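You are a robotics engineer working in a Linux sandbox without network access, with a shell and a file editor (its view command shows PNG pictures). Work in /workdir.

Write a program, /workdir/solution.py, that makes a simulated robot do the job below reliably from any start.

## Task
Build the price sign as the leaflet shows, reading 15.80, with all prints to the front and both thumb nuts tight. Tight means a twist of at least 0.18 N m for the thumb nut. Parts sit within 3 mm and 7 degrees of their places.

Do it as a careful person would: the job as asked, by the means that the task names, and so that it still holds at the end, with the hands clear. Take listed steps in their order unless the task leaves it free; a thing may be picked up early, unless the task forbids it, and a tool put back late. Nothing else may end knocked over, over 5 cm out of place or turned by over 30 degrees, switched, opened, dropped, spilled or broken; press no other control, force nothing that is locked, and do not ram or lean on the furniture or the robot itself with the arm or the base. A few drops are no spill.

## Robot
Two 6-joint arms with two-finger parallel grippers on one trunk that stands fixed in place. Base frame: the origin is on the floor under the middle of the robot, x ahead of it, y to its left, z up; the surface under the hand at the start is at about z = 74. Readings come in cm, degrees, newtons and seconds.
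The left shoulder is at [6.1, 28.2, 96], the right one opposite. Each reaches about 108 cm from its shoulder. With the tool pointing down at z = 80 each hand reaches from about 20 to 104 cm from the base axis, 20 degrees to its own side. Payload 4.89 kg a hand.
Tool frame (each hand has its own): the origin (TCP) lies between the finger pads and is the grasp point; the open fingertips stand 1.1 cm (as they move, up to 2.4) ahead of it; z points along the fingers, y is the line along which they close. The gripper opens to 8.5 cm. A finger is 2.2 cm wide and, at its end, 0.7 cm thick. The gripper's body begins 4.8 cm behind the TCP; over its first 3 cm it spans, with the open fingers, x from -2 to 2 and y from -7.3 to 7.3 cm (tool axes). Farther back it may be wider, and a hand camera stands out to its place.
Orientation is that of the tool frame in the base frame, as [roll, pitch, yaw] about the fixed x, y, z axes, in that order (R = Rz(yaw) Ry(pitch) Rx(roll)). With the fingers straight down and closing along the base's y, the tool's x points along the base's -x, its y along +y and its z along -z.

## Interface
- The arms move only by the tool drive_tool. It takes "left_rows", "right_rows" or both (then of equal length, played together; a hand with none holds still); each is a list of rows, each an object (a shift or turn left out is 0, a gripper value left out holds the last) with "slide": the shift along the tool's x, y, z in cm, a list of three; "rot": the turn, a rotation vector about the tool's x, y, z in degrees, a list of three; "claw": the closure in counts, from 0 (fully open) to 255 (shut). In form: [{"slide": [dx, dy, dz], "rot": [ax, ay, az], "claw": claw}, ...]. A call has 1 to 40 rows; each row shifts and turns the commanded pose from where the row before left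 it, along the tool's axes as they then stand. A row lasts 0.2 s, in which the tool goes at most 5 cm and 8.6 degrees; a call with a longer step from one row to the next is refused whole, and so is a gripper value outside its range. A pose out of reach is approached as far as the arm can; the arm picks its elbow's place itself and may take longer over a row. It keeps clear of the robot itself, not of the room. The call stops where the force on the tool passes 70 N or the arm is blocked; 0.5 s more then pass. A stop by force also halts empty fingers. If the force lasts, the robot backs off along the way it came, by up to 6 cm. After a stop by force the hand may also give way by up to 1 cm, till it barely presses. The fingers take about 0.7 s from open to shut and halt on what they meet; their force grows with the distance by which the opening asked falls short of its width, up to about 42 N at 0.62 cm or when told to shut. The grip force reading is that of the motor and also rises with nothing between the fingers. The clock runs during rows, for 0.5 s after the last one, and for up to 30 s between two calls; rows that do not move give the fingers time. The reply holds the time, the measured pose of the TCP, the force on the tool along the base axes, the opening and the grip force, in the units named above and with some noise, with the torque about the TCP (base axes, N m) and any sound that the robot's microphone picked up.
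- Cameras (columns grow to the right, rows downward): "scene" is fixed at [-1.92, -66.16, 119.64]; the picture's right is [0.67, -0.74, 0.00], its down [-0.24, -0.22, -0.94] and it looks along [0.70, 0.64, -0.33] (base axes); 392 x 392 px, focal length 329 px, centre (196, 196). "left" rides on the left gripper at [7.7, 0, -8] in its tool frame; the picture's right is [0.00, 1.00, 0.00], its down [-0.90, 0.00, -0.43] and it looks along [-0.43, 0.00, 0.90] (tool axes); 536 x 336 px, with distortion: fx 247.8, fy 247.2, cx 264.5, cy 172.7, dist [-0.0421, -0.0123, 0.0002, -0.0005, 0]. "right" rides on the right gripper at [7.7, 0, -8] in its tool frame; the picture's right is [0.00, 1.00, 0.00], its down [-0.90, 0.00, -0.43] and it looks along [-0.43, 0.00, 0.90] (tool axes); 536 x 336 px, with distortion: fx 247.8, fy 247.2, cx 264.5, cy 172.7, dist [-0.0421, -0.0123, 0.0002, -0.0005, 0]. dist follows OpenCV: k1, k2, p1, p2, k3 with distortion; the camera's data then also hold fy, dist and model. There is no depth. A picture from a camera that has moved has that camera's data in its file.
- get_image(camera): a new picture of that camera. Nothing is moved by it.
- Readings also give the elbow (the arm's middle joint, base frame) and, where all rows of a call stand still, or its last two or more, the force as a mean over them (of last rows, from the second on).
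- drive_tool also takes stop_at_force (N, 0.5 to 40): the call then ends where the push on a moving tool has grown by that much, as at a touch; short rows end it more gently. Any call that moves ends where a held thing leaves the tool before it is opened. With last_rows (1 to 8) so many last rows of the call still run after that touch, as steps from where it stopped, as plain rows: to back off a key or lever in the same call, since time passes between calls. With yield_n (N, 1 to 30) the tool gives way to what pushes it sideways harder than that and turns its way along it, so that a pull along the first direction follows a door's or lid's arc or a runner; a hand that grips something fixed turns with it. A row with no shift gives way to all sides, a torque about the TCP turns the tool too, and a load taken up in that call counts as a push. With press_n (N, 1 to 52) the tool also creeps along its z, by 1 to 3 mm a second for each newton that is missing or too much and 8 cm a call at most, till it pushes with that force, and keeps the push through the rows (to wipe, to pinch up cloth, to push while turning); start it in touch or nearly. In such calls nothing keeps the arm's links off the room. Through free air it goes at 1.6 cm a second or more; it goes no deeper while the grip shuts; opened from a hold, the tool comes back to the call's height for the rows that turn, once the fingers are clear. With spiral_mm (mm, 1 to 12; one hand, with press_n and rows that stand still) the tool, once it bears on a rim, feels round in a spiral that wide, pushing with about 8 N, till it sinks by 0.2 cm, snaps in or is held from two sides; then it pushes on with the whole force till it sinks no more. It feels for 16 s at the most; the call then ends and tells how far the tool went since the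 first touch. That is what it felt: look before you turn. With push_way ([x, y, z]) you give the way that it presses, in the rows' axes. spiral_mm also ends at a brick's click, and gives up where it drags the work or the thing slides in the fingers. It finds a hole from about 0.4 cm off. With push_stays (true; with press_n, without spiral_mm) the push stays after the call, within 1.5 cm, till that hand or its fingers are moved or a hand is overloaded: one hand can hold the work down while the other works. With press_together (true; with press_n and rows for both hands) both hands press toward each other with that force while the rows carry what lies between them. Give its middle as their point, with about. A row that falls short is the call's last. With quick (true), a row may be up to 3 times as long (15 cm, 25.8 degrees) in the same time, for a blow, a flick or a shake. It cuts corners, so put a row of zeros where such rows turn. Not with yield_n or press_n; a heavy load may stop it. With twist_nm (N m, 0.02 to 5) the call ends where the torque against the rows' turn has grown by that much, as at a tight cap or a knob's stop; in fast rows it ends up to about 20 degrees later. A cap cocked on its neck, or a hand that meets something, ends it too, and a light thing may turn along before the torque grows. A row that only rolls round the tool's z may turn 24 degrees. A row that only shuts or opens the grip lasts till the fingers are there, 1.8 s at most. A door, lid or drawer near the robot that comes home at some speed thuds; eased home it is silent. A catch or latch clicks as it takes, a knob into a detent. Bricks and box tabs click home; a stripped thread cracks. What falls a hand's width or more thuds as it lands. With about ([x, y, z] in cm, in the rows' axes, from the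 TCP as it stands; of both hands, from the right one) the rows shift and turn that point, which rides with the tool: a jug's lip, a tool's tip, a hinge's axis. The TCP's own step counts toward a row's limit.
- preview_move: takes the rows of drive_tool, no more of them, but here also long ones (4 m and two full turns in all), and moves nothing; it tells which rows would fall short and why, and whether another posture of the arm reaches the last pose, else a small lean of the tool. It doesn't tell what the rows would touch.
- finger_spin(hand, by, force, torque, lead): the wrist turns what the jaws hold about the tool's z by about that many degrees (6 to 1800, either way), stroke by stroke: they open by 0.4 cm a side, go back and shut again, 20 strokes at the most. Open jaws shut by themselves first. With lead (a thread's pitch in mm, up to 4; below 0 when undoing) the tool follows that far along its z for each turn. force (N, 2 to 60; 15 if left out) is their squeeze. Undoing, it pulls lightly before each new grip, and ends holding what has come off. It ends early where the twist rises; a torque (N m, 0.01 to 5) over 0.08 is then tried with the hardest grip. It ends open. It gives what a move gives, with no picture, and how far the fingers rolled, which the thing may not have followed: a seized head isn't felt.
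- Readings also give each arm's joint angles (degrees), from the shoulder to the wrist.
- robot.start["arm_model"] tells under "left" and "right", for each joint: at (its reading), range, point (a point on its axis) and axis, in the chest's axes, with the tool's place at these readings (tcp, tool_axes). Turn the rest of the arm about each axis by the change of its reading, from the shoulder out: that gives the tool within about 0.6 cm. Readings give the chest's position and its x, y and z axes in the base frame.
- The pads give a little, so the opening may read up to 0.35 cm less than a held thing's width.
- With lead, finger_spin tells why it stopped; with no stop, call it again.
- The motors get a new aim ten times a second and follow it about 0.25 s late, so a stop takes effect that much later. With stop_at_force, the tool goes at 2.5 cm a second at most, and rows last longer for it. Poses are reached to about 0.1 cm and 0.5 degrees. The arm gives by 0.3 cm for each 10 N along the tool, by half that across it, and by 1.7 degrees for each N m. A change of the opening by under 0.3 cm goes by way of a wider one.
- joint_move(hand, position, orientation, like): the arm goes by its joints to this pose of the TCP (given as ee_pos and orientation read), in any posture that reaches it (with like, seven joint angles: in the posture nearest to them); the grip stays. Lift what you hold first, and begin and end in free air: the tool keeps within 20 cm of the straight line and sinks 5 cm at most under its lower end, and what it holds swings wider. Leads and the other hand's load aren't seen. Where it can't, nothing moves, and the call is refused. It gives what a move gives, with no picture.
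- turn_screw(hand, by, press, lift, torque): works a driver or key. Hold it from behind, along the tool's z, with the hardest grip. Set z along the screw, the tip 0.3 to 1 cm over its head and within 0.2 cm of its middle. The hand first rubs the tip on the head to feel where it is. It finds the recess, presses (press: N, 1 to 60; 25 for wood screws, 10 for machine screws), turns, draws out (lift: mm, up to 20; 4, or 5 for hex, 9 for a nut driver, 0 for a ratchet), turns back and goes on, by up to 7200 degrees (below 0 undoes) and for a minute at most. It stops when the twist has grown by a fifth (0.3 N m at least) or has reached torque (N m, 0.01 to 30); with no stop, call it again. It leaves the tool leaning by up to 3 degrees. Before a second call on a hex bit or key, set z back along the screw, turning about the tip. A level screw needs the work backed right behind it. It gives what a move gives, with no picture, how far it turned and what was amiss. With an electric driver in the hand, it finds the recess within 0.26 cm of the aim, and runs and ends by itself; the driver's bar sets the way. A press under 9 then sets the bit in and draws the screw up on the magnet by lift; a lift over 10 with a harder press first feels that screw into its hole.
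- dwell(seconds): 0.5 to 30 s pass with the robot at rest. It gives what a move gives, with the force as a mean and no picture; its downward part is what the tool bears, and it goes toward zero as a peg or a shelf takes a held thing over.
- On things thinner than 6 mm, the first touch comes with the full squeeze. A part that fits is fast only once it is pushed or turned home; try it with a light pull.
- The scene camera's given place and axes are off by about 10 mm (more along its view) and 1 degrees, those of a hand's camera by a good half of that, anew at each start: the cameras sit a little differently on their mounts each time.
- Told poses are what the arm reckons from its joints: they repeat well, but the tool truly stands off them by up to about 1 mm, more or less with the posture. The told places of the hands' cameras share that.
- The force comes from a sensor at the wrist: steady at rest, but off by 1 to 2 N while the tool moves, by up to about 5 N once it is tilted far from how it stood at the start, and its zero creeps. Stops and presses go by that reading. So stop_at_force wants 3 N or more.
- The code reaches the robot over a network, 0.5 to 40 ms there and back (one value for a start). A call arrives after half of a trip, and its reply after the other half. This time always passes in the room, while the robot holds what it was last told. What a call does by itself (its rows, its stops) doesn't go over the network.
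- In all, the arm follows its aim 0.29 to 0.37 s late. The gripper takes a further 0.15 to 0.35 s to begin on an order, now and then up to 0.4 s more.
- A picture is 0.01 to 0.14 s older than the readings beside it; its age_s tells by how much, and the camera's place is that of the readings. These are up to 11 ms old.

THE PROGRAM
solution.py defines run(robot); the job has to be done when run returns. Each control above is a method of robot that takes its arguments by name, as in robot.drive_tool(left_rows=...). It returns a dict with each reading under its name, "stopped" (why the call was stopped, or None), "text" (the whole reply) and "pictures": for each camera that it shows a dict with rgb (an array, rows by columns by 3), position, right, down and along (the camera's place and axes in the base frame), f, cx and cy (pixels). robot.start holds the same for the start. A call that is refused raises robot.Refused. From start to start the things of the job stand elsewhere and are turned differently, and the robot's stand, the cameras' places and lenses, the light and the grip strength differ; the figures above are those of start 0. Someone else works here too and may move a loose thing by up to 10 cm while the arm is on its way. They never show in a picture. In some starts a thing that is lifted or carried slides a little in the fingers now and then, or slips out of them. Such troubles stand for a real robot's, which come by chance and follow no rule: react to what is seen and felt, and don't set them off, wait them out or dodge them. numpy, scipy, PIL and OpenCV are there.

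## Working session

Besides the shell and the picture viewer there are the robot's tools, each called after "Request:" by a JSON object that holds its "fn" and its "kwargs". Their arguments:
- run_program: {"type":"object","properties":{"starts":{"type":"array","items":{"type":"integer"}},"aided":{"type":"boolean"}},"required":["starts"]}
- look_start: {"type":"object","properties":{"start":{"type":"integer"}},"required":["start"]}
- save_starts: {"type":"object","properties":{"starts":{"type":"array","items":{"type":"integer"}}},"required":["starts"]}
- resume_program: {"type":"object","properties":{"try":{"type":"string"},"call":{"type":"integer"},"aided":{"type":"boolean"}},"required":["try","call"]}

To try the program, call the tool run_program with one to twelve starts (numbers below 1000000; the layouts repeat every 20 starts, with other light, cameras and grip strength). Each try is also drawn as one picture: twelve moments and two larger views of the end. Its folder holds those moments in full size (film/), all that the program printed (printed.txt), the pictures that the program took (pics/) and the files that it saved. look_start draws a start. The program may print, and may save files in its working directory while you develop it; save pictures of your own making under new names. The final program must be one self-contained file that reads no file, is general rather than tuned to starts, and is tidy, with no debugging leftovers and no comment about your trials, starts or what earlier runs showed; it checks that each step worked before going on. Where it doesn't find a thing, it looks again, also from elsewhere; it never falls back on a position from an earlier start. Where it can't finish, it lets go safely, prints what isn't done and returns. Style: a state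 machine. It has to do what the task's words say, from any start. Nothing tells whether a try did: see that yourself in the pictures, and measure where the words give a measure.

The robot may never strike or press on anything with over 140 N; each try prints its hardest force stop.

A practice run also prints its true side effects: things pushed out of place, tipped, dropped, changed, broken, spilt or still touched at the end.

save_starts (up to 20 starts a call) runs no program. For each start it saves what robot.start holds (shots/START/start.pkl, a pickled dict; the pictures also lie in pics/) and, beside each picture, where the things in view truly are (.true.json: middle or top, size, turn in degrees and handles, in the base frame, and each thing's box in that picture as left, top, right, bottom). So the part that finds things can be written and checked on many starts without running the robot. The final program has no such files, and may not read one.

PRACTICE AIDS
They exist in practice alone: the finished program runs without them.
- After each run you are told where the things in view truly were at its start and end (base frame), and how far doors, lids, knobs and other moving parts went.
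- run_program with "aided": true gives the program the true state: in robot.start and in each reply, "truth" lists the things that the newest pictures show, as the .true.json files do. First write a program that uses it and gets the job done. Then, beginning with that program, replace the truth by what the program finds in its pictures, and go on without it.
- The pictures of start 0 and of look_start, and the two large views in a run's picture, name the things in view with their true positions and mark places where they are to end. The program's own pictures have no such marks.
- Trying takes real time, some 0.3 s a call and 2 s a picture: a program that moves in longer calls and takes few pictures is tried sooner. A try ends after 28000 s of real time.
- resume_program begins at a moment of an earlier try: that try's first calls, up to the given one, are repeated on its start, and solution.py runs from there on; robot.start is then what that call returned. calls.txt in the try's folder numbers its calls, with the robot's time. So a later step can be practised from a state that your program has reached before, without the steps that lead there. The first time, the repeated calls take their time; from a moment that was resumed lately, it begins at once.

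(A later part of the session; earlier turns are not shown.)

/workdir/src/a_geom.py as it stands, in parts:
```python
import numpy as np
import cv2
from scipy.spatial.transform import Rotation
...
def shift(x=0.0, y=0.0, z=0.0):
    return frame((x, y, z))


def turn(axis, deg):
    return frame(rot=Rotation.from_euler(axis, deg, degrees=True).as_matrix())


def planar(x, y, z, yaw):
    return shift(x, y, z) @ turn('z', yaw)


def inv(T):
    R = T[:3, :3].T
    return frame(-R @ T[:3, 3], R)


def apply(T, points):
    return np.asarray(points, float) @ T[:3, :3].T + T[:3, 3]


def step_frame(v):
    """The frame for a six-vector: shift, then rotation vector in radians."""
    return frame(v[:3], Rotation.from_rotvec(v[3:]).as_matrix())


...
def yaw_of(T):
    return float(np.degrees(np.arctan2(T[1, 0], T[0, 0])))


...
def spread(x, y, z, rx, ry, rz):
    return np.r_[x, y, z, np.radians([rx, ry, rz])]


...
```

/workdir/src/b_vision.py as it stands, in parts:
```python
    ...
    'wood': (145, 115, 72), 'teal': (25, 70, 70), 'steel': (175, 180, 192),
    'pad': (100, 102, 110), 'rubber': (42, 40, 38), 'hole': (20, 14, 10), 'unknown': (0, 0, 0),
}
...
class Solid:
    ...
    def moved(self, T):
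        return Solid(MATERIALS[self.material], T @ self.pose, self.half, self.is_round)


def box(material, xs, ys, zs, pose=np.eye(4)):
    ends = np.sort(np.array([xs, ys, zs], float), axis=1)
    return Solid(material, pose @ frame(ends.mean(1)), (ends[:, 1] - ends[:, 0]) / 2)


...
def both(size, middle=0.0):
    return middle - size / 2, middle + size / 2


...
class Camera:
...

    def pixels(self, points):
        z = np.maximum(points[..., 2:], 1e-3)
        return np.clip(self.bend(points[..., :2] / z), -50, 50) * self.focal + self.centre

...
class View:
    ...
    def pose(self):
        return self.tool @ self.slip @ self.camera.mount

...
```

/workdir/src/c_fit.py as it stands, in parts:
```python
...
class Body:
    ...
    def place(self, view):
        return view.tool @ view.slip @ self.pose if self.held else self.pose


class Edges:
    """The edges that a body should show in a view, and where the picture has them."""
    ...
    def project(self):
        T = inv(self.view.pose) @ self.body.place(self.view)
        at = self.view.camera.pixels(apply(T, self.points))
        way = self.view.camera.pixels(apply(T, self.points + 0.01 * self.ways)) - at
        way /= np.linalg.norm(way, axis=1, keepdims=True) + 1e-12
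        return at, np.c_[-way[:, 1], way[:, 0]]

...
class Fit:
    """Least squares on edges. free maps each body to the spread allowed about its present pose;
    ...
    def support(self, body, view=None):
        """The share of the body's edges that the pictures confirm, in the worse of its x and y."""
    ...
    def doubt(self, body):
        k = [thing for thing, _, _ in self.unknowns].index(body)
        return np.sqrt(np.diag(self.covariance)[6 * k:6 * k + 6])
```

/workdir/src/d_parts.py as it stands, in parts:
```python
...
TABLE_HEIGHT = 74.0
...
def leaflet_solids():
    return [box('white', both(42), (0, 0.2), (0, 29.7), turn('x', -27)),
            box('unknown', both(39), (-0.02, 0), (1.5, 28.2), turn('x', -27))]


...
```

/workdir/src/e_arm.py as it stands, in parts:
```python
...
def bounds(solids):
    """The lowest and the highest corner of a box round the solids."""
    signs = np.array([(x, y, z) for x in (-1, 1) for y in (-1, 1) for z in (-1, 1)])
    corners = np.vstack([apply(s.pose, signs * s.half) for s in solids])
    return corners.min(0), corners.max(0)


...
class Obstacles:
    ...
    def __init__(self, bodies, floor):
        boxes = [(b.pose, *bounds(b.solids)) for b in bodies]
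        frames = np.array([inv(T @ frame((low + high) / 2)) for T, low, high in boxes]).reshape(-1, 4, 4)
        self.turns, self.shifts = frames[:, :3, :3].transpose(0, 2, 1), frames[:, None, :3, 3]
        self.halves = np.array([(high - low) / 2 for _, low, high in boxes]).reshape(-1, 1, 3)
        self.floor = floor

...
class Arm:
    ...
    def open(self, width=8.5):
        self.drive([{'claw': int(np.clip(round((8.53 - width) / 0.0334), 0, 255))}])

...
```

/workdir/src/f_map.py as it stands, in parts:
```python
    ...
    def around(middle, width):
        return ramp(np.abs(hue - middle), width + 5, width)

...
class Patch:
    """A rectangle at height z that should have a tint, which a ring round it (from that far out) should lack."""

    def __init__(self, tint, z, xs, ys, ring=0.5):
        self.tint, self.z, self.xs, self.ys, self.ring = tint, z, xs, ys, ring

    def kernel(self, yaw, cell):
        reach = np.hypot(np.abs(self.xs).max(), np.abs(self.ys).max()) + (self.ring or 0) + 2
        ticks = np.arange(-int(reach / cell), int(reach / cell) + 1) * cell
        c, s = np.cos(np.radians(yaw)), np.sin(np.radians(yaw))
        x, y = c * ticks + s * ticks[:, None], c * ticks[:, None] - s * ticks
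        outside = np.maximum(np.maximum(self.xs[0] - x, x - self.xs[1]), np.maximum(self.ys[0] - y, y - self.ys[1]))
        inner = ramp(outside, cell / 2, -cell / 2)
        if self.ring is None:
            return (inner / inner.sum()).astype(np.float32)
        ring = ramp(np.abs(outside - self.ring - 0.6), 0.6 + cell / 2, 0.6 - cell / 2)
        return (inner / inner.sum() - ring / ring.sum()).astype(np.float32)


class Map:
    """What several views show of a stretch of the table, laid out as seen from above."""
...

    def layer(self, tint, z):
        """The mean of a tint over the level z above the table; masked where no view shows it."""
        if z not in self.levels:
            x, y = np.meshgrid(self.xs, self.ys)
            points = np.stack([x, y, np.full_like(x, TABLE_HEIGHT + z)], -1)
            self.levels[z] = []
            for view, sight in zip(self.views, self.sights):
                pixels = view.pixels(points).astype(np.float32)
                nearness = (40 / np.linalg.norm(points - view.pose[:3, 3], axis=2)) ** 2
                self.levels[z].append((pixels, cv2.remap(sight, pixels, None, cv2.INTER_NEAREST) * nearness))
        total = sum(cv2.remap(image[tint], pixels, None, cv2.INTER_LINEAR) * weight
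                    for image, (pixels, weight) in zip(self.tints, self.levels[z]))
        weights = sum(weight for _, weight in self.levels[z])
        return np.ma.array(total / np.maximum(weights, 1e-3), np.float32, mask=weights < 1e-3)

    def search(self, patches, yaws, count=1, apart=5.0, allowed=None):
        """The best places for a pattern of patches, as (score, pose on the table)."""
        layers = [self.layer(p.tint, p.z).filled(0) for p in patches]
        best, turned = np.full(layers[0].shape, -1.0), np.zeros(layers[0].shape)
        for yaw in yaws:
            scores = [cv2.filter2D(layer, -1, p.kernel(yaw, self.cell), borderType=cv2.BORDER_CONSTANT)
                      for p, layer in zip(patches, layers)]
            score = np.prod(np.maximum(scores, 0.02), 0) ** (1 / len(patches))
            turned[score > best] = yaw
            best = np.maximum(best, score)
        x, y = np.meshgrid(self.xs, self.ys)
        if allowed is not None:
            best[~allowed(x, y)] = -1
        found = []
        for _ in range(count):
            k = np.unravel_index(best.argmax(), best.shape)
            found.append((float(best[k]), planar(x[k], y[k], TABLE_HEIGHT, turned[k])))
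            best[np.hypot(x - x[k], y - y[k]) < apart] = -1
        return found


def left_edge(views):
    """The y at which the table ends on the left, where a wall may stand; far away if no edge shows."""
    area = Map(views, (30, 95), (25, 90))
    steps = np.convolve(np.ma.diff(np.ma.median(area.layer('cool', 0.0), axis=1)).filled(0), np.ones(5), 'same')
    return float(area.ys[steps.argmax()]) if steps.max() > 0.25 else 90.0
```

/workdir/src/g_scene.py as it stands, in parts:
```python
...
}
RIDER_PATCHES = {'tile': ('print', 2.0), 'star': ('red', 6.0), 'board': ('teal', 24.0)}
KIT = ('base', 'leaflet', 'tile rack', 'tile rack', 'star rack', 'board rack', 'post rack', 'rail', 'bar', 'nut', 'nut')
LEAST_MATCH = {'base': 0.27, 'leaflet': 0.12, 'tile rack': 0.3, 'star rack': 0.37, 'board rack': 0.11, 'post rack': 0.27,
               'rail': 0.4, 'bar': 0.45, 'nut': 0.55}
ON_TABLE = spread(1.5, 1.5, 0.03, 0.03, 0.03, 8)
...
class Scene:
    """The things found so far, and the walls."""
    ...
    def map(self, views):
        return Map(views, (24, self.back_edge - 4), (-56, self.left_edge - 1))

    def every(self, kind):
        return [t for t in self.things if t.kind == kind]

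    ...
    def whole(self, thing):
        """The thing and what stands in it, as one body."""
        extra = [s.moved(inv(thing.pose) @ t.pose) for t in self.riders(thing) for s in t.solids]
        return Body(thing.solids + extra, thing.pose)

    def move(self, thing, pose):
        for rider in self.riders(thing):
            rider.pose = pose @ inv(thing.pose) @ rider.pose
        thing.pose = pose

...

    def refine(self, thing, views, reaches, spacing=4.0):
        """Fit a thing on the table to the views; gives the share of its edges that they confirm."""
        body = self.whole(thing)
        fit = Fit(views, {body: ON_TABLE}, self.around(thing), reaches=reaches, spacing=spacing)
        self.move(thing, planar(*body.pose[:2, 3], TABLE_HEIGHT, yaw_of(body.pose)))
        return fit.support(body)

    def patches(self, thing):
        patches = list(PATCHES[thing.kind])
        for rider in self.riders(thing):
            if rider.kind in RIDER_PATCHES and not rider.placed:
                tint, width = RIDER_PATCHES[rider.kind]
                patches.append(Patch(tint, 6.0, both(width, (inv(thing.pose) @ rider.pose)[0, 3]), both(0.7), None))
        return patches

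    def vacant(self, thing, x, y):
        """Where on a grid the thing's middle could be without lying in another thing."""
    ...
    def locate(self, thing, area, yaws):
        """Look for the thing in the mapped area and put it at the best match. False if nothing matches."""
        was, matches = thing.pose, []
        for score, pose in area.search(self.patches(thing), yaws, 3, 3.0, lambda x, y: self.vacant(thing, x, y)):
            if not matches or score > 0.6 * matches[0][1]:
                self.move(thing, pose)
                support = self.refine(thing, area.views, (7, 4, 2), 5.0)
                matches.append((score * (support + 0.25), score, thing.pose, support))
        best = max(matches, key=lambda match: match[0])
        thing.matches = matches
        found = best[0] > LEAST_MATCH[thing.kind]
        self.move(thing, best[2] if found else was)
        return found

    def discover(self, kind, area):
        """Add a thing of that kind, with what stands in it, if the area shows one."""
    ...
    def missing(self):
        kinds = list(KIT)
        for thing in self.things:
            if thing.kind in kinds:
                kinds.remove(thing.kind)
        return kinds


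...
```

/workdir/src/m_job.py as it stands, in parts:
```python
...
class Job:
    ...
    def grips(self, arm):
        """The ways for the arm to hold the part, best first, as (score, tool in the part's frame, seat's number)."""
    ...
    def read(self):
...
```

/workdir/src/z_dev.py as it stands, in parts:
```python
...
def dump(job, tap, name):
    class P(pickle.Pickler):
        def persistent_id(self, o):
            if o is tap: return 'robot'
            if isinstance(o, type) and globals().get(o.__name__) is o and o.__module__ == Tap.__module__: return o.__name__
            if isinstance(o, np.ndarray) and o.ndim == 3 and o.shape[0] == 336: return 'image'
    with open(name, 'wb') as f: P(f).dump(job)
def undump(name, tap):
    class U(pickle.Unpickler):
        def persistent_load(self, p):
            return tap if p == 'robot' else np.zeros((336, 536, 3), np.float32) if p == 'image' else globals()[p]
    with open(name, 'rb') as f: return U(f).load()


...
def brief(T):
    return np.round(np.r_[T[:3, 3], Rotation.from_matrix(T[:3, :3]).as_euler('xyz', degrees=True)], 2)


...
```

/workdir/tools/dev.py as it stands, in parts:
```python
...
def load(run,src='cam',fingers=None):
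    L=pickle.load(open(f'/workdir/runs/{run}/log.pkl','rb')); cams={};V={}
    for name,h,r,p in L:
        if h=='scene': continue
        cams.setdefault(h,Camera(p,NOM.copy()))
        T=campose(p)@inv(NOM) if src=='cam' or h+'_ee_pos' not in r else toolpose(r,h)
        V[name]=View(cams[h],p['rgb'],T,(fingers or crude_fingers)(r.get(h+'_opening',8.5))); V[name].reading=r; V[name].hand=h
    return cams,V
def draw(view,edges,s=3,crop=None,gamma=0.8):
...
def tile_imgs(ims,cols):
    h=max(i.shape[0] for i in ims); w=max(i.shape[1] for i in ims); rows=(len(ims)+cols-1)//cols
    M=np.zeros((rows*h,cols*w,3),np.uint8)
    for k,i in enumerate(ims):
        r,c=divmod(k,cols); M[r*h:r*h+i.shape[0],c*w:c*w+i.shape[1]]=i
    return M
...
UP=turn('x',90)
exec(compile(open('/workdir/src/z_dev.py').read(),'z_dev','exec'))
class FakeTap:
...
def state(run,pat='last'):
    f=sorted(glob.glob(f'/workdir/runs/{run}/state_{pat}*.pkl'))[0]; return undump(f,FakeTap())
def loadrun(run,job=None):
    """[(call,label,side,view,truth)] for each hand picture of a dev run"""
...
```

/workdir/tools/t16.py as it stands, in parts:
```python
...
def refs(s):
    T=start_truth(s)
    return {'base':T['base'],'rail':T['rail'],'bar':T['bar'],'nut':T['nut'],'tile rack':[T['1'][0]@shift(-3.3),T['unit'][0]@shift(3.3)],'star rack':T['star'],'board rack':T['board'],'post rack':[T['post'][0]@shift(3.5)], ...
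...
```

View /workdir/v/a.png

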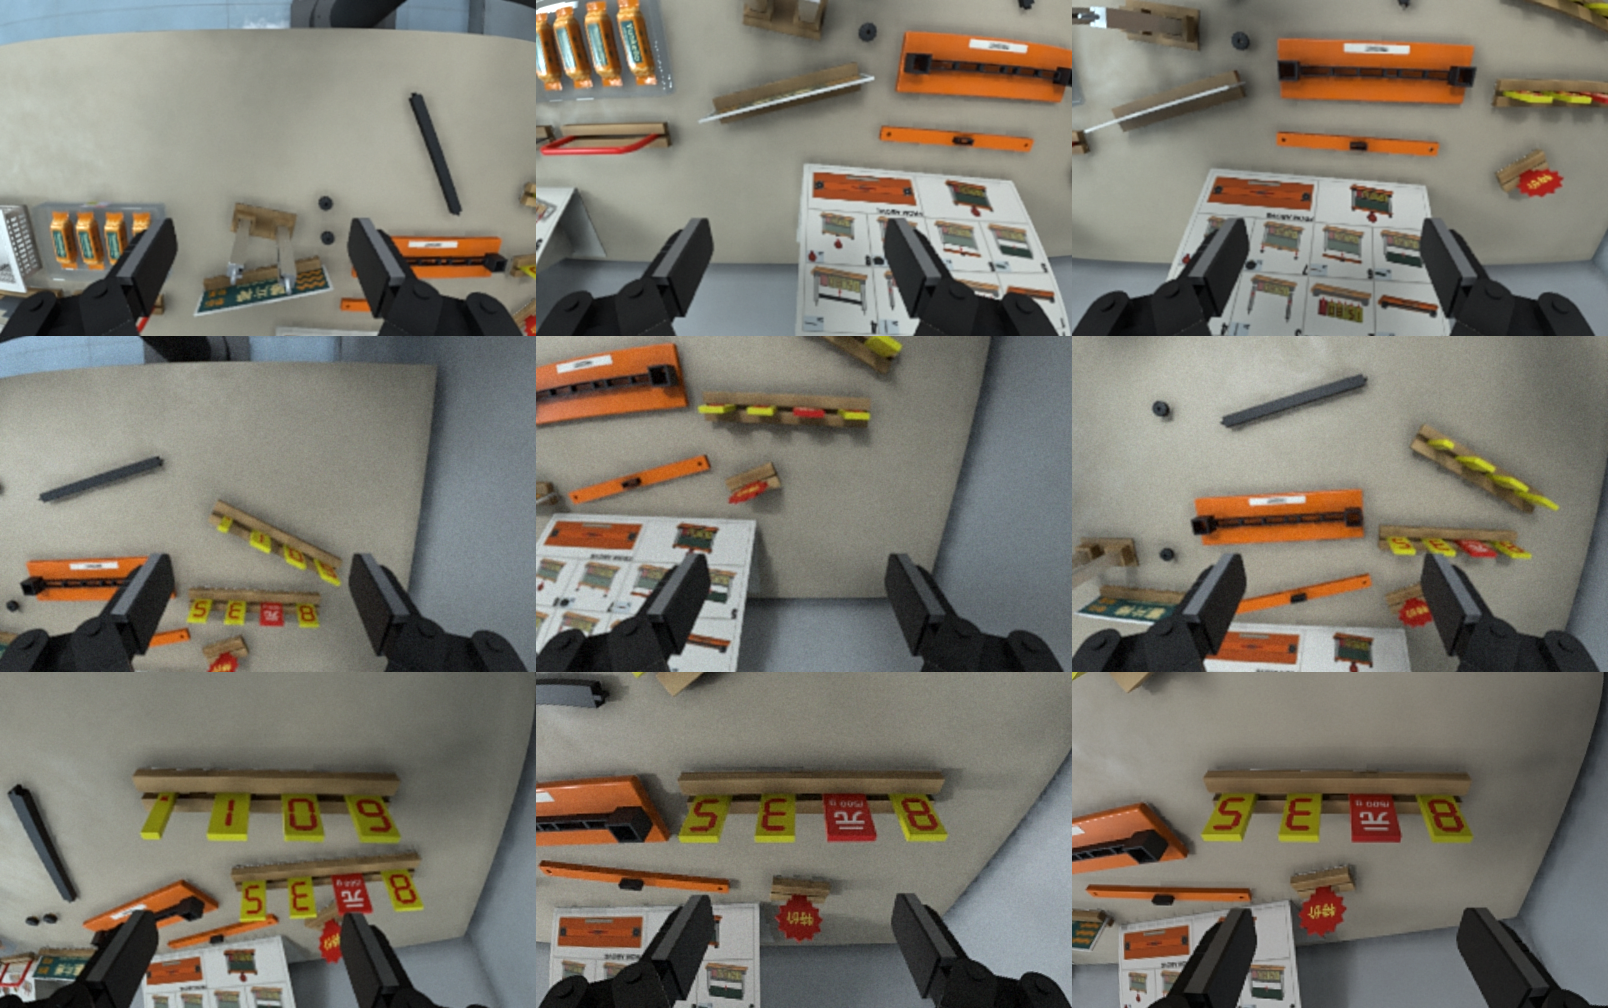

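```bash
cd /workdir; tail -22 runs/020_start13/notes.txt | head -9 | cut -c1-200; python - <<'E'
exec(open('/workdir/tools/dev.py').read())
L=pickle.load(open('runs/020_start13/log.pkl','rb'))
for l in L[-7:]:
    r=l[4]
    if 'left_ee_pos' in r: print(l[0],l[1],len(l[3].get('left_rows',[])),r['left_ee_pos'],r['left_ft_force'],r['left_torque'],str(r['stopped'])[:170])
import re
F=[]
for f in glob.glob('runs/0[12]*/log.pkl'):
    if int(f[5:8])<18: continue
    for l in pickle.load(open(f,'rb')):
        if l[2].startswith('insert') and l[1]=='drive_tool' and l[4]['stopped']: F.append(l[4]['stopped'])
print(len(F),F[0],F[5],sep='\n')
for run in ('020_start11','020_start12'):
    job=state(run,'last'); S=job.scene; arm=job.arm; part=job.part; print(run,arm.side,brief(part.pose),brief(S.every('leaflet')[0].pose),S.back_edge,bounds(S.every('leaflet')[0].solids))
    for g in job.grips(arm)[:4]: print(round(g[0],2),brief(g[1]),g[2])
E
```

```text
[126] 190s release 8
[129] 193s choose 8
[129] 193s find 0
    found left 0.59 err -0.02 -0.04 0.00 yaw -0.5 tilt 0
[131] 197s pick 0
    above 0.59 0.92 err 0.00 -0.11 -0.04 yaw -0.4 tilt 0
    gripped 0.93 23.1 [-2.4  0.2  0.8]
    lifted 0.89 22.8 [ 0.4 -0.4 -0.8] None
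[141] 209s align 0
143 drive_tool 23 [64.24, -8.49, 85.81] [0.5, 0.0, 0.4] [-0.01, 0.06, 0.01] None
145 drive_tool 2 [64.3, -8.41, 84.82] [0.0, -0.5, 0.3] [0.04, -0.01, 0.01] None
146 drive_tool 1 [64.18, -8.59, 84.82] [0.3, -0.3, 0.0] [0.03, 0.03, 0.0] None
148 drive_tool 26 [64.17, -8.52, 83.49] [0.3, 0.2, 0.8] [0.07, 0.01, 0.01] stopped in row 17 (left hand): the force on the tool changed by as much as was asked; the commanded pose now lies on the row's line, as far along as the tool got
121
stopped in row 26 (left hand): the force on the tool changed by as much as was asked; the commanded pose now lies on the row's line, as far along as the tool got
stopped in row 26 (left hand): the force on the tool changed by as much as was asked; the commanded pose now lies on the row's line, as far along as the tool got
020_start11 right [ 79.99   0.31  74.     0.     0.   -90.99] [ 86.34 -14.76  74.     0.     0.   -78.75] 107.33848147827088 (array([-21.   ,   0.   ,  -0.091]), array([21.   , 13.662, 26.463]))
-3.18 [  0.     0.     2.55 180.     0.    -0.  ] 0
-3.26 [  0.     0.     2.55 180.     0.    -0.  ] 1
-3.27 [  0.     0.     2.55 180.     0.   180.  ] 1
-3.34 [  0.     0.     2.55 180.     0.   180.  ] 0
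020_start12 right [ 79.49   0.32  74.     0.     0.   -84.84] [ 81.75  -2.76  74.     0.     0.   -90.22] 102.75129865799718 (array([-21.   ,   0.   ,  -0.091]), array([21.   , 13.662, 26.463]))
-4.27 [  0.    0.    2.6 180.    0.   -0. ] 0
-4.33 [  0.    0.    2.6 180.    0.  180. ] 1
-4.38 [  0.    0.    2.6 180.    0.   -0. ] 1
-4.44 [  0.    0.    2.6 180.    0.  180. ] 0
```

```bash
cd /workdir; grep -A12 -E "^\[141\]" runs/020_start13/notes.txt | head -5 | cut -c1-200; grep -B9 -A6 "EVENT 354" runs/020_start25/notes.txt | cut -c1-160; grep -B3 -A6 "EVENT 187" runs/020_start21/notes.txt | cut -c1-160;  grep -B4 -A4 "EVENT 216 pick post above: post rack" runs/020_start11/notes.txt | cut -c1-160; python - <<'E'
exec(open('/workdir/tools/dev.py').read())
import collections
R=collections.defaultdict(list)
for f in glob.glob('runs/0[12]*/notes.txt'):
    if int(f[5:8])<19: continue
    for line in open(f):
        if line.startswith('['): lab=line.split()[2:]; kind=(lab[1] if len(lab)>1 else ''); kind='tile' if kind in '1 5 . 8 0 unit'.split() else kind
        w=line.split()
        if w and w[0] in('found','above','base') and 'err' in w and '?' not in w:
            i=w.index('err'); R[w[0],kind].append([float(w[i-1]),float(w[i+1]),float(w[i+2]),float(w[i+3]),float(w[i+5])])
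for k,v in sorted(R.items()):
    v=np.array(v); print(k,len(v),'support min %.2f med %.2f'%(v[:,0].min(),np.median(v[:,0])),'max err',np.abs(v[:,1:]).max(0),'sd',v[:,1:].std(0))
E
```

```text
[141] 209s align 0
    base 0.66 err 0.05 -0.01 0.00 yaw -0.4 tilt 0
[147] 216s insert 0
    stopped stopped in row 17 (l [0.3 0.2 0.8] [0.07 0.01 0.01] [-0.04 -0.02  0.89 -0.1   0.1  -0.03]
Traceback (most recent call last):
[338] 684s release nut
[341] 686s choose nut
[341] 686s find nut
    found right 0.41 err -0.64 0.74 0.00 yaw 0.0 tilt 0
[343] 691s pick nut
    above 0.39 0.27 err -0.58 0.77 -0.02 yaw 0.0 tilt 0
    gripped 2.42 24.3 [-0.5 -0.6  0.4]
    lifted 2.42 24.6 [-0.2 -1.  -0.2] None
[353] 701s align nut
    EVENT 354 align nut lifted: nut held err -0.71 -0.01 -0.01 yaw 0.0 tilt 1 [77.0, 78.6] open 2.42
    base 0.5 err -0.06 0.03 0.00 yaw 0.2 tilt 0
[361] 710s insert nut
    stopped stopped in row 20 (r [-0.3 -0.4  0.6] [ 0.06 -0.17 -0.01] [ 0.01 -0.03  0.59 -0.2   0.3  -0.02]
[363] 714s tighten nut
    gripped 0.81 33.3 [-0.7  0.1  0. ]
    lifted 0.81 33.9 [-0.4 -0.1 -0.3] None
[184] 274s align unit
    EVENT 187 align unit carried: unit held err -0.03 0.06 -0.47 yaw -0.1 tilt 0 [78.3, 85.4] open 0.81
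    base 0.87 err 0.01 0.01 0.00 yaw 0.1 tilt 0
[190] 281s insert unit
    stopped stopped in row 26 (l [-0.1 -0.2  0.8] [ 0.   -0.02 -0.01] [-0.01  0.04 -0.05 -0.1   0.    0.24]
[192] 287s release unit
[195] 290s choose unit
[196] 295s find post
[210] 314s choose unit
[211] 319s find post
    found right 0.37 err -0.07 0.11 0.00 yaw 4.7 tilt 0
[213] 322s pick post
    EVENT 216 pick post above: post rack  err -0.12 0.34 0.00 yaw 4.7 tilt 0 [74.0, 77.0] open 4.45
    EVENT 216 pick post above: post  err -0.07 0.11 0.00 yaw 4.7 tilt 0 [74.8, 93.2] open 4.45
    EVENT 216 pick post above: post  err 0.14 -0.66 0.00 yaw 4.7 tilt 0 [74.8, 93.2] open 4.45
    above 0.38 0.5 err -0.04 -0.03 0.01 yaw 4.6 tilt 0
    groove 0 [ 63. 105. 109. 128.]
('above', 'bar') 5 support min 0.58 med 0.83 max err [0.04 0.09 0.04 0.8 ] sd [0.027 0.049 0.024 0.48 ]
('above', 'board') 4 support min 0.90 med 0.91 max err [0.07 0.06 0.05 0.3 ] sd [0.043 0.044 0.021 0.148]
('above', 'nut') 6 support min 0.27 med 0.81 max err [0.58 0.77 0.04 0.  ] sd [0.22  0.278 0.021 0.   ]
('above', 'post') 12 support min 0.41 med 0.71 max err [0.1  0.07 0.06 4.6 ] sd [0.049 0.04  0.029 1.366]
('above', 'rail') 3 support min 0.83 med 0.96 max err [0.07 0.04 0.04 0.5 ] sd [0.043 0.017 0.012 0.216]
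('above', 'tile') 43 support min 0.35 med 0.92 max err [0.11 0.18 0.06 0.9 ] sd [0.046 0.055 0.025 0.429]
('base', 'bar') 4 support min 0.86 med 0.86 max err [0.04 0.1  0.   0.1 ] sd [0.033 0.049 0.    0.083]
('base', 'board') 4 support min 0.77 med 0.84 max err [0.08 0.1  0.   0.1 ] sd [0.031 0.045 0.    0.083]
('base', 'nut') 6 support min 0.50 med 0.84 max err [0.11 0.13 0.   0.3 ] sd [0.061 0.065 0.    0.096]
('base', 'post') 12 support min 0.60 med 0.87 max err [0.08 0.13 0.   0.5 ] sd [0.042 0.076 0.    0.16 ]
('base', 'rail') 3 support min 0.86 med 0.86 max err [0.05 0.04 0.   0.3 ] sd [0.037 0.031 0.    0.17 ]
('base', 'tile') 43 support min 0.39 med 0.83 max err [0.1  0.15 0.   0.5 ] sd [0.034 0.046 0.    0.255]
('found', 'bar') 6 support min 0.74 med 0.83 max err [0.05 0.04 0.   0.8 ] sd [0.028 0.023 0.    0.415]
('found', 'board') 4 support min 0.69 med 0.70 max err [0.06 0.05 0.   0.2 ] sd [0.04  0.029 0.    0.122]
('found', 'nut') 7 support min 0.33 med 0.86 max err [0.88 0.74 0.   0.  ] sd [0.35 0.25 0.   0.  ]
('found', 'post') 12 support min 0.37 med 0.80 max err [0.1  0.11 0.   4.7 ] sd [0.05  0.044 0.    1.461]
('found', 'rail') 4 support min 0.71 med 0.83 max err [0.03 0.07 0.   0.6 ] sd [0.011 0.023 0.    0.245]
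('found', 'tile') 45 support min 0.48 med 0.64 max err [0.09 0.12 0.   0.9 ] sd [0.034 0.045 0.    0.439]
```

```bash
cd /workdir; cat > tools/t19.py <<'E'
exec(open('/workdir/tools/dev.py').read())
ims=[]
def finds(run):
    V=loadrun(run)
    for f in sorted(glob.glob(f'runs/{run}/state_find_*.pkl'),key=lambda f:int(f.split('_')[-1][:-4])):
        n=int(f.split('_')[-1][:-4]); job=undump(f,FakeTap()); yield job,[v for v in V if v.call>n][:2]
run='020_start21'; A=list(finds(run))
for k in (0,6,10):
    job,(a,b)=A[k]; S=job.scene; part=job.part
    S.refine(part.root,[a],(8,4,2)); body=S.whole(part.root)
    F=Fit([a],{body:ON_TABLE},S.around(part.root),reaches=(2,)); print(part.name,F.support(body,a))
    if k==10:
        L=S.every('leaflet')[0]; F=Fit([a],{L:ON_TABLE},S.around(L),reaches=(12,6,3)); print(brief(L.pose))
    ims.append(draw(a,F.edges,2,(60,20,460,250)) if k<10 else draw(a,F.edges,2,(60,106,460,336)))
job=state('020_start11','last'); V=loadrun('020_start11'); L=job.scene.every('leaflet')[0]; W=[v for v in V if v.label.startswith(('survey','calib','find rail'))]
for v in W: v.rgb=cv2.imread(v.file)[...,::-1]*v.camera.gain
F=Fit(W,{L:spread(2,2,1,5,.05,5)},job.scene.around(L),reaches=(10,6,3,2)); print(brief(L.pose),F.support(L),F.doubt(L))
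ims.append(draw(W[5],F.edges,2,(60,106,460,336)))
cv2.imwrite('v/a.png',tile_imgs(ims,2))
E
python tools/t19.py
```

```text
1 0.6899795423226822
post 0.6562974030002713
rail 0.9156064147058749
[ 86.69  -0.88  74.    -0.    -0.   -90.83]
[ 86.8  -14.62  74.17  -2.49  -0.   -78.34] 0.4259189562149858 [0.017 0.05  0.076 0.005 0.001 0.002]
```

View /workdir/v/a.png

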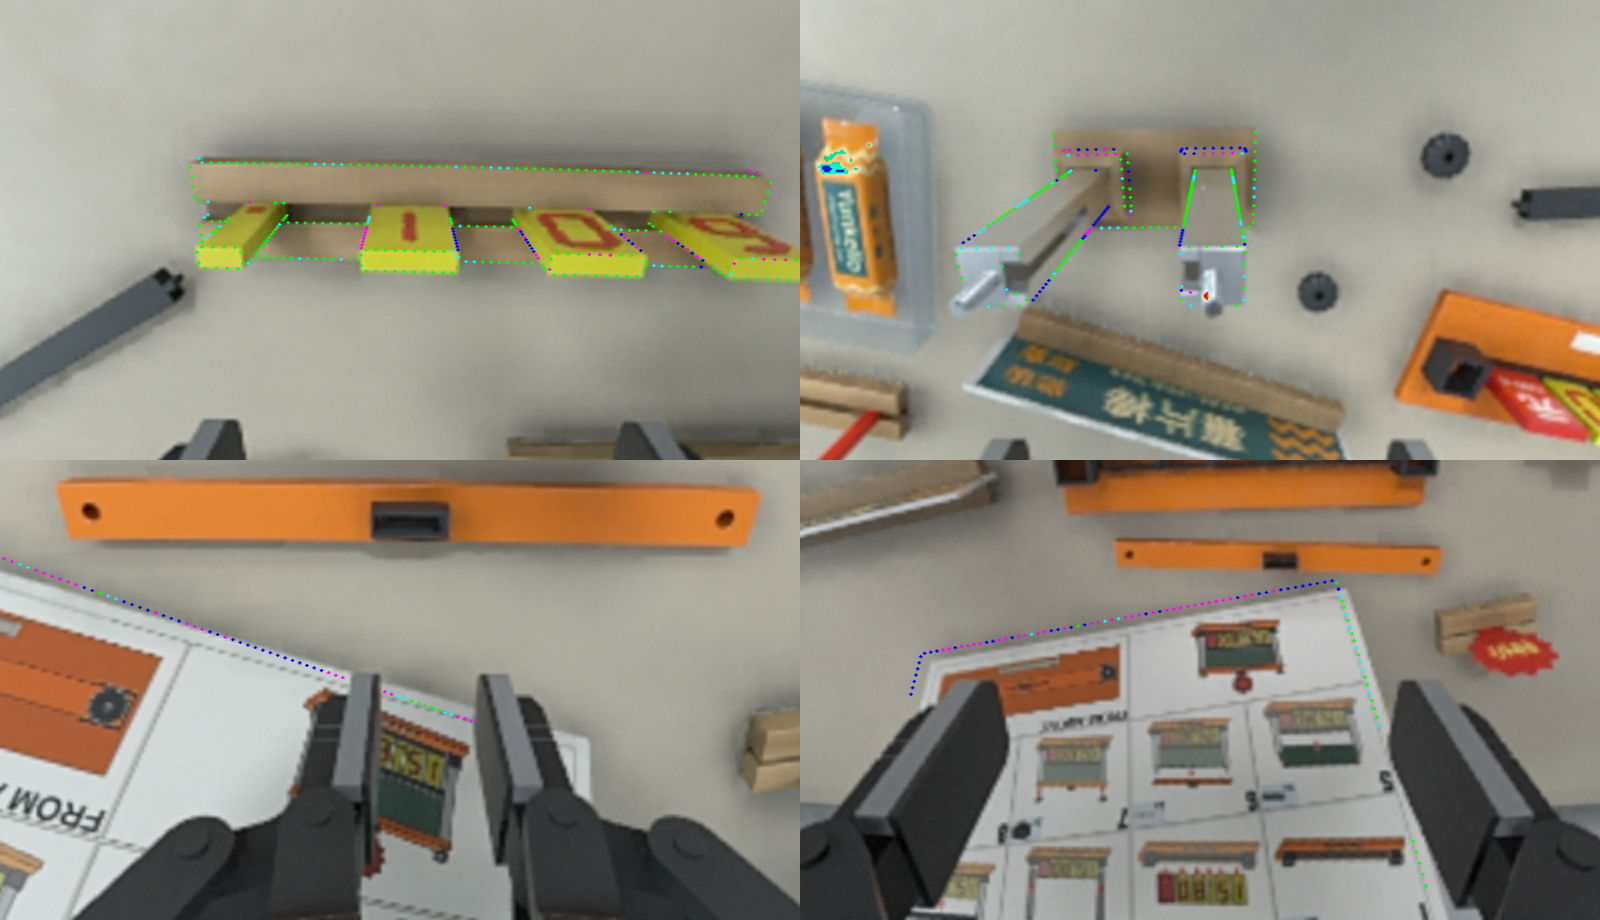

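```bash
cd /workdir; python - <<'E'
def sub(p,*pairs):
    s=open(p).read()
    for a,b in zip(pairs[::2],pairs[1::2]):
        assert a in s,(p,a); s=s.replace(a,b)
    open(p,'w').write(s)
sub('src/b_vision.py',"'pad': (100, 102, 110), 'rubber': (42, 40, 38), ","'paper': (280, 280, 292), ")
sub('src/d_parts.py',"box('white', both(42)","box('paper', both(42)",
"""    return [box('red', both(5.03), both(0.38), both(5.03), shift(z=5.2) @ turn('y', 45 + 30 * k)) for k in range(3)] + \\
           [box('red', both(2.37), both(0.38), (0, 3)), box('unknown', both(4.4), (-0.2, -0.18), (4, 6.4))]""",
"""    return [box('red', both(2.37), both(0.38), (0, 3)), box('unknown', both(4.4), (-0.2, -0.18), (4, 6.4))] + \\
           [box('red', both(5.03), both(0.38), both(5.03), shift(z=5.2) @ turn('y', 45 + 30 * k)) for k in range(3)]""")
sub('src/e_arm.py',"""        boxes = [(b.pose, *bounds(b.solids)) for b in bodies]
""","""        boxes = [(b.pose @ b.solids[0].pose, *bounds([s.moved(inv(b.solids[0].pose)) for s in b.solids])) for b in bodies]
""")
sub('src/f_map.py',
'''    """A rectangle at height z that should have a tint, which a ring round it (from that far out) should lack."""

    def __init__(self, tint, z, xs, ys, ring=0.5):
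        self.tint, self.z, self.xs, self.ys, self.ring = tint, z, xs, ys, ring
''','''    """A rectangle at height z that should have a tint, which a ring round it (from that far out) should lack.
    An upright one is a cut through a face that need not show in every view."""

    def __init__(self, tint, z, xs, ys, ring=0.5, upright=False):
        self.tint, self.z, self.xs, self.ys, self.ring, self.upright = tint, z, xs, ys, ring, upright
''',
'''    def layer(self, tint, z):
        """The mean of a tint over the level z above the table; masked where no view shows it."""''',
'''    def layer(self, tint, z, power=1):
        """The mean of a tint over the level z above the table; masked where no view shows it.
        A higher power favours the views that show the tint."""''',
"cv2.INTER_LINEAR) * weight\n","cv2.INTER_LINEAR) ** power * weight\n",
"np.ma.array(total / np.maximum(weights, 1e-3), np.float32","np.ma.array((total / np.maximum(weights, 1e-3)) ** (1 / power), np.float32",
"self.layer(p.tint, p.z).filled(0)","self.layer(p.tint, p.z, 3 if p.upright else 1).filled(0)")
sub('src/g_scene.py',"both(0.7), None))","both(0.7), None, True))",
"support = self.refine(thing, area.views, (7, 4, 2), 5.0)","support = self.refine(thing, area.views, (7, 4, 2.5), 5.0)")
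E
cat > tools/t17.py <<'E'
exec(open('/workdir/tools/dev.py').read())
exec(open('/workdir/tools/t16.py').read().split("if __name__")[0].split('\n',1)[1])
def fullviews(run):
    job=state(run); V=loadrun(run,job)
    for v in V: v.rgb=cv2.imread(v.file)[...,::-1]*v.camera.gain
    return job,V
for run in sys.argv[1:]:
    s=int(run.split('start')[1]); job,V=fullviews(run); cal=any(v.label.startswith('calib') for v in V); V=[v for v in V if v.label.startswith('survey')][:6]; t0=time.time(); ref=refs(s)
    LEAST_MATCH.update({k:0.1 for k in KIT})
    S=Scene(); S.left_edge=left_edge(V)
    for k in('base','leaflet'): S.discover(k,S.map(V))
    A=S.map(V)
    for k in S.missing(): S.discover(k,A)
    out=f'{s}{"" if cal else "u"} {S.missing()}:'
    LEAST_MATCH.update({k:-1 for k in KIT})
    for k in dict.fromkeys(KIT):
        own=[max(t.matches,key=lambda m:m[0])[0] for t in S.every(k)] or [0]
        err=max([min([np.linalg.norm(R[:2,3]-t.pose[:2,3]) for R in ref[k]] or [t.pose[0,3]]) for t in S.every(k)] or [99])
        out+=f' | {k[:5]} {min(own):.2f} e{err:.1f}'
        if k in('leaflet','base'): continue
        keep=list(S.things); S.discover(k,A); t=S.things[len(keep)]; m=max(t.matches,key=lambda m:m[0]); S.things=keep
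        out+=f' >{m[0]:.2f}'+(f'@{m[2][0,3]:.0f},{m[2][1,3]:.0f}' if m[0]>.5*min(own) else '')
    print(out,flush=True)
E
(python tools/t17.py 020_start{37,21,25,26,8} > /tmp/a.txt 2>&1 & python tools/t17.py 020_start{9,10,11,12,13} > /tmp/b.txt 2>&1; wait); cat /tmp/a.txt /tmp/b.txt
```

```text
37 []: | base 0.72 e0.0 | leafl 0.32 e87.8 | tile  0.86 e0.2 >0.14 | star  0.60 e0.2 >0.10 | board 0.29 e0.1 >0.08 | post  0.45 e0.1 >0.12 | rail 0.89 e0.0 >0.16 | bar 0.85 e0.1 >0.28 | nut 0.91 e0.1 >0.36
21 []: | base 0.87 e0.1 | leafl 0.57 e86.7 | tile  0.82 e0.1 >0.09 | star  0.43 e1.2 >0.12 | board 0.16 e1.3 >0.09@66,-54 | post  0.52 e0.2 >0.11 | rail 1.03 e0.0 >0.25 | bar 0.76 e0.1 >0.34 | nut 1.08 e0.1 >0.13
25 []: | base 0.82 e0.1 | leafl 0.45 e88.0 | tile  0.86 e0.1 >0.22 | star  0.58 e0.1 >0.11 | board 0.20 e0.6 >0.08 | post  0.49 e0.1 >0.11 | rail 0.91 e0.1 >0.29 | bar 0.67 e0.2 >0.34@31,-3 | nut 0.94 e0.2 >0.36
26 []: | base 0.97 e0.0 | leafl 0.43 e83.0 | tile  0.90 e0.1 >0.10 | star  0.81 e0.1 >0.22 | board 0.25 e1.2 >0.13@71,-43 | post  0.52 e0.1 >0.17 | rail 1.08 e0.0 >0.16 | bar 1.08 e0.0 >0.24 | nut 1.07 e0.0 >0.28
8u []: | base 0.91 e0.1 | leafl 0.45 e84.6 | tile  0.93 e0.1 >0.12 | star  0.53 e0.5 >0.13 | board 0.10 e1.0 >0.08@66,-54 | post  0.53 e0.1 >0.06 | rail 1.02 e0.1 >0.16 | bar 1.06 e0.1 >0.20 | nut 1.13 e0.1 >0.31
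9u []: | base 0.99 e0.1 | leafl 0.48 e86.7 | tile  0.84 e0.2 >0.13 | star  0.34 e1.3 >0.16 | board 0.20 e1.2 >0.09 | post  0.58 e0.1 >0.13 | rail 1.04 e0.1 >0.20 | bar 0.81 e0.0 >0.46@39,11 | nut 1.03 e0.1 >0.48
10 []: | base 0.83 e0.0 | leafl 0.45 e87.0 | tile  0.63 e0.5 >0.13 | star  0.63 e0.1 >0.11 | board 0.24 e0.8 >0.09 | post  0.48 e0.1 >0.09 | rail 0.97 e0.1 >0.27 | bar 0.62 e2.3 >0.45@52,14 | nut 0.99 e0.2 >0.60@52,14
11 []: | base 0.81 e0.1 | leafl 0.48 e87.7 | tile  0.69 e0.1 >0.10 | star  0.74 e0.1 >0.14 | board 0.13 e1.9 >0.07@73,-26 | post  0.50 e0.2 >0.15 | rail 0.94 e0.1 >0.19 | bar 0.73 e0.0 >0.40@27,22 | nut 0.94 e0.2 >0.36
12 []: | base 0.95 e0.1 | leafl 0.43 e83.0 | tile  0.96 e0.0 >0.10 | star  0.69 e0.1 >0.11 | board 0.25 e0.1 >0.08 | post  0.51 e0.1 >0.08 | rail 0.98 e0.1 >0.25 | bar 0.93 e0.1 >0.15 | nut 0.86 e0.1 >0.23
13 []: | base 0.76 e0.1 | leafl 0.38 e86.6 | tile  0.90 e0.1 >0.10 | star  0.35 e1.0 >0.13 | board 0.29 e1.1 >0.10 | post  0.52 e0.1 >0.14 | rail 0.81 e0.1 >0.18 | bar 0.85 e0.2 >0.15 | nut 0.97 e0.3 >0.19
```

```bash
cd /workdir; cat > tools/sub.py <<'E'
def sub(p,*pairs):
    p='/workdir/'+p; s=open(p).read()
    for a,b in zip(pairs[::2],pairs[1::2]):
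        assert a in s,(p,a); s=s.replace(a,b)
    open(p,'w').write(s)
def cut(p,a,b,new):
    p='/workdir/'+p; s=open(p).read(); i=s.index(a); j=len(s) if b is None else s.index(b,i)
    open(p,'w').write(s[:i]+new+s[j:])
E
cat >> src/c_fit.py <<'E'


def snap(body, views, others, steps):
    """Give the body that one of the small steps (six-vectors) after which the views show most of its edges."""
    votes = -1e-3 * np.abs(steps).sum(1)
    for view in views:
        e = Edges(view, body, others, 5.0)
        if len(e.points):
            at, across = e.project()
            T = inv(view.pose) @ body.place(view)
            moves = [view.camera.pixels(apply(T @ step_frame(1e-3 * unit), e.points)) - at for unit in np.eye(6)]
            spots = np.round(at + np.tensordot(steps, np.array(moves) * 1e3, 1)).astype(int)
            spots = np.clip(spots, 0, view.camera.size - 1)
            wanted = (across[:, :, None] * e.contrast[:, None, :]).reshape(-1, 6).astype(np.float32)
            rise = np.einsum('snk,nk->sn', view.gradient[spots[..., 1], spots[..., 0]], wanted)
            votes += np.clip((rise - 1.5) / 7, 0, 1).sum(1)
    body.pose = body.pose @ step_frame(steps[votes.argmax()])


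def step_grid(*reaches_and_counts):
    """All steps on a grid, given as (reach, count) for each of the six freedoms."""
    ticks = [np.linspace(-reach, reach, count) for reach, count in reaches_and_counts]
    return np.stack(np.meshgrid(*ticks), -1).reshape(-1, 6) * spread(1, 1, 1, 1, 1, 1)
E
python - <<'E'
exec(open('/workdir/tools/sub.py').read())
sub('src/b_vision.py',"""    def pixels(self, points):
        return self.camera.pixels(apply(inv(self.pose), points))
""","""    @cached_property
    def gradient(self):
        smooth = cv2.GaussianBlur(self.rgb, (0, 0), 0.9)
        return np.concatenate([np.gradient(smooth, axis=1), np.gradient(smooth, axis=0)], -1)

    def pixels(self, points):
        return self.camera.pixels(apply(inv(self.pose), points))
""")
sub('src/a_geom.py',"import numpy as np\n","from functools import cached_property\n\nimport numpy as np\n")
cut('src/g_scene.py',"    def refine(self","    def patches(",'''    def refine(self, thing, views, reach):
        """Fit a thing that is within reach (cm) of its pose to the views; gives the share of confirmed edges."""
        body, others = self.whole(thing), self.around(thing)
        length, still = np.ptp(bounds(thing.solids), axis=0)[0], (0, 1)
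        swing = still if thing.kind == 'nut' else (min(12, 70 * reach / length), 9)
        snap(body, views, others, step_grid((reach, 17), (reach, 17), still, still, still, swing))
        fit = Fit(views, {body: ON_TABLE}, others, reaches=(4, 2.5))
        self.move(thing, planar(*body.pose[:2, 3], TABLE_HEIGHT, yaw_of(body.pose)))
        return fit.support(body)

''')
sub('src/g_scene.py',"self.refine(thing, area.views, (7, 4, 2.5), 5.0)","self.refine(thing, area.views, 2.0)",
"if not matches or score > 0.6 * matches[0][1]:","if not matches or score > 0.7 * matches[0][1]:")
sub('src/z_dev.py',"o.ndim == 3 and o.shape[0] == 336","o.ndim == 3 and o.shape[0] == 336")
E
(python tools/t17.py 020_start{37,21,25,26,8} > /tmp/a.txt 2>&1 & time python tools/t17.py 020_start{9,10,11,12,13} > /tmp/b.txt 2>&1; wait); cat /tmp/a.txt /tmp/b.txt
```

```text
37 []: | base 0.72 e0.0 | leafl 0.42 e88.0 | tile  0.88 e0.2 >0.36 | star  0.62 e0.2 >0.13 | board 0.30 e0.1 >0.08 | post  0.47 e0.1 >0.14 | rail 0.89 e0.0 >0.15 | bar 0.90 e0.1 >0.28 | nut 0.91 e0.1 >0.41
21 []: | base 0.87 e0.1 | leafl 0.57 e86.7 | tile  0.76 e0.2 >0.28 | star  0.77 e0.1 >0.13 | board 0.31 e0.1 >0.10 | post  0.51 e0.2 >0.07 | rail 1.03 e0.0 >0.19 | bar 1.00 e0.1 >0.15 | nut 1.09 e0.1 >0.21
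25 []: | base 0.82 e0.1 | leafl 0.45 e88.0 | tile  0.91 e0.1 >0.41 | star  0.63 e0.1 >0.10 | board 0.33 e0.1 >0.11 | post  0.50 e0.1 >0.13 | rail 0.92 e0.1 >0.32 | bar 0.85 e0.2 >0.33 | nut 0.95 e0.2 >0.62@55,-17
26 []: | base 0.95 e0.0 | leafl 0.45 e83.0 | tile  0.89 e0.1 >0.11 | star  0.79 e0.1 >0.44@71,-54 | board 0.39 e0.1 >0.12 | post  0.52 e0.1 >0.20 | rail 1.08 e0.0 >0.19 | bar 1.01 e0.0 >0.25 | nut 1.10 e0.0 >0.27
8u []: | base 0.91 e0.1 | leafl 0.45 e84.6 | tile  0.94 e0.1 >0.19 | star  0.69 e0.1 >0.12 | board 0.11 e1.4 >0.09@64,-55 | post  0.54 e0.1 >0.07 | rail 1.02 e0.1 >0.16 | bar 1.07 e0.1 >0.29 | nut 1.12 e0.1 >0.28
9u []: | base 0.99 e0.1 | leafl 0.49 e86.7 | tile  0.86 e0.2 >0.17 | star  0.69 e0.1 >0.12 | board 0.30 e0.1 >0.09 | post  0.58 e0.1 >0.10 | rail 1.04 e0.1 >0.25 | bar 0.98 e0.1 >0.46 | nut 1.04 e0.1 >0.21
10 []: | base 0.83 e0.1 | leafl 0.43 e87.0 | tile  0.64 e0.4 >0.12 | star  0.62 e0.1 >0.10 | board 0.38 e0.1 >0.13 | post  0.47 e0.1 >0.10 | rail 0.96 e0.1 >0.37 | bar 0.95 e0.1 >0.30 | nut 1.02 e0.2 >0.52@77,-55
11 []: | base 0.82 e0.1 | leafl 0.49 e87.7 | tile  0.77 e0.1 >0.17 | star  0.77 e0.1 >0.13 | board 0.15 e0.7 >0.07 | post  0.51 e0.2 >0.08 | rail 0.94 e0.1 >0.19 | bar 0.66 e0.0 >0.27 | nut 0.93 e0.2 >0.61@28,-28
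12 []: | base 0.95 e0.1 | leafl 0.42 e83.0 | tile  1.01 e0.0 >0.08 | star  0.69 e0.1 >0.11 | board 0.24 e0.1 >0.07 | post  0.51 e0.1 >0.09 | rail 0.98 e0.1 >0.21 | bar 0.96 e0.1 >0.42 | nut 0.84 e0.1 >0.25
13 []: | base 0.76 e0.1 | leafl 0.38 e86.6 | tile  0.91 e0.1 >0.15 | star  0.70 e0.1 >0.12 | board 0.42 e0.2 >0.13 | post  0.51 e0.1 >0.12 | rail 0.82 e0.1 >0.25 | bar 0.78 e0.2 >0.15 | nut 0.94 e0.3 >0.56@102,15
real	1m13.647s
user	1m13.412s
sys	0m0.344s
```

```bash
cd /workdir; python - <<'E'
exec(open('/workdir/tools/sub.py').read())
sub('src/g_scene.py',"'board': ('teal', 24.0)","'board': ('cool', 24.0)",
"""                matches.append((score * (support + 0.25), score, thing.pose, support))
""","""                vacant = self.vacant(thing, *thing.pose[:2, 3:]).all()
                matches.append((score * (support + 0.25) * vacant, score, thing.pose, support))
""")
E
sed -i 's/        out+=f.*min(own):.2f.*/        if k[:4] not in sys.argv[0]+os.environ.get("K",k): continue\n&/' tools/t17.py
export K="boar,nut,post"; (python tools/t17.py 020_start{37,21,25,26,8} > /tmp/a.txt 2>&1 & time python tools/t17.py 020_start{9,10,11,12,13} > /tmp/b.txt 2>&1; wait); cat /tmp/a.txt /tmp/b.txt
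python - <<'E'
exec(open('/workdir/tools/t17.py').read())
ims=[]
for run in('020_start8','020_start11'):
    job,V=fullviews(run); V=V[:6]; A=Map(V,(55,95),(-58,-12))
    ims+=[(np.clip(A.layer(t,z,p).filled(.5),0,1)*255).astype(np.uint8).T[::-1,::-1] for t,z,p in (('wood',2,1),('wood',2,3),('cool',6,3),('cool',8,1),('teal',6,3))]
cv2.imwrite('v/a.png',tile_imgs([cv2.resize(np.dstack([i]*3),None,fx=2.4,fy=2.4) for i in ims],5))
E
```

```text
37 []: | board 0.47 e0.1 >0.16 | post  0.47 e0.1 >0.00 | nut 0.91 e0.1 >0.41
21 []: | board 0.43 e0.1 >0.13 | post  0.51 e0.2 >0.06 | nut 1.09 e0.1 >0.21
25 []: | board 0.42 e0.1 >0.16 | post  0.50 e0.1 >0.13 | nut 0.95 e0.2 >0.52@77,-55
26 []: | board 0.46 e0.1 >0.23 | post  0.52 e0.1 >0.20 | nut 1.10 e0.0 >0.25
8u []: | board 0.47 e0.1 >0.09 | post  0.54 e0.1 >0.00 | nut 1.12 e0.1 >0.28
9u []: | board 0.49 e0.1 >0.18 | post  0.58 e0.1 >0.10 | nut 1.04 e0.1 >0.21
10 []: | board 0.46 e0.1 >0.15 | post  0.47 e0.1 >0.07 | nut 1.02 e0.2 >0.52@77,-55
11 []: | board 0.39 e0.2 >0.14 | post  0.50 e0.2 >0.09 | nut 0.93 e0.2 >0.61@28,-28
12 []: | board 0.52 e0.1 >0.16 | post  0.51 e0.1 >0.00 | nut 0.84 e0.1 >0.25
13 []: | board 0.52 e0.2 >0.18 | post  0.51 e0.1 >0.00 | nut 0.94 e0.3 >0.56@102,15
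real	1m4.181s
user	1m2.706s
sys	0m0.371s
```

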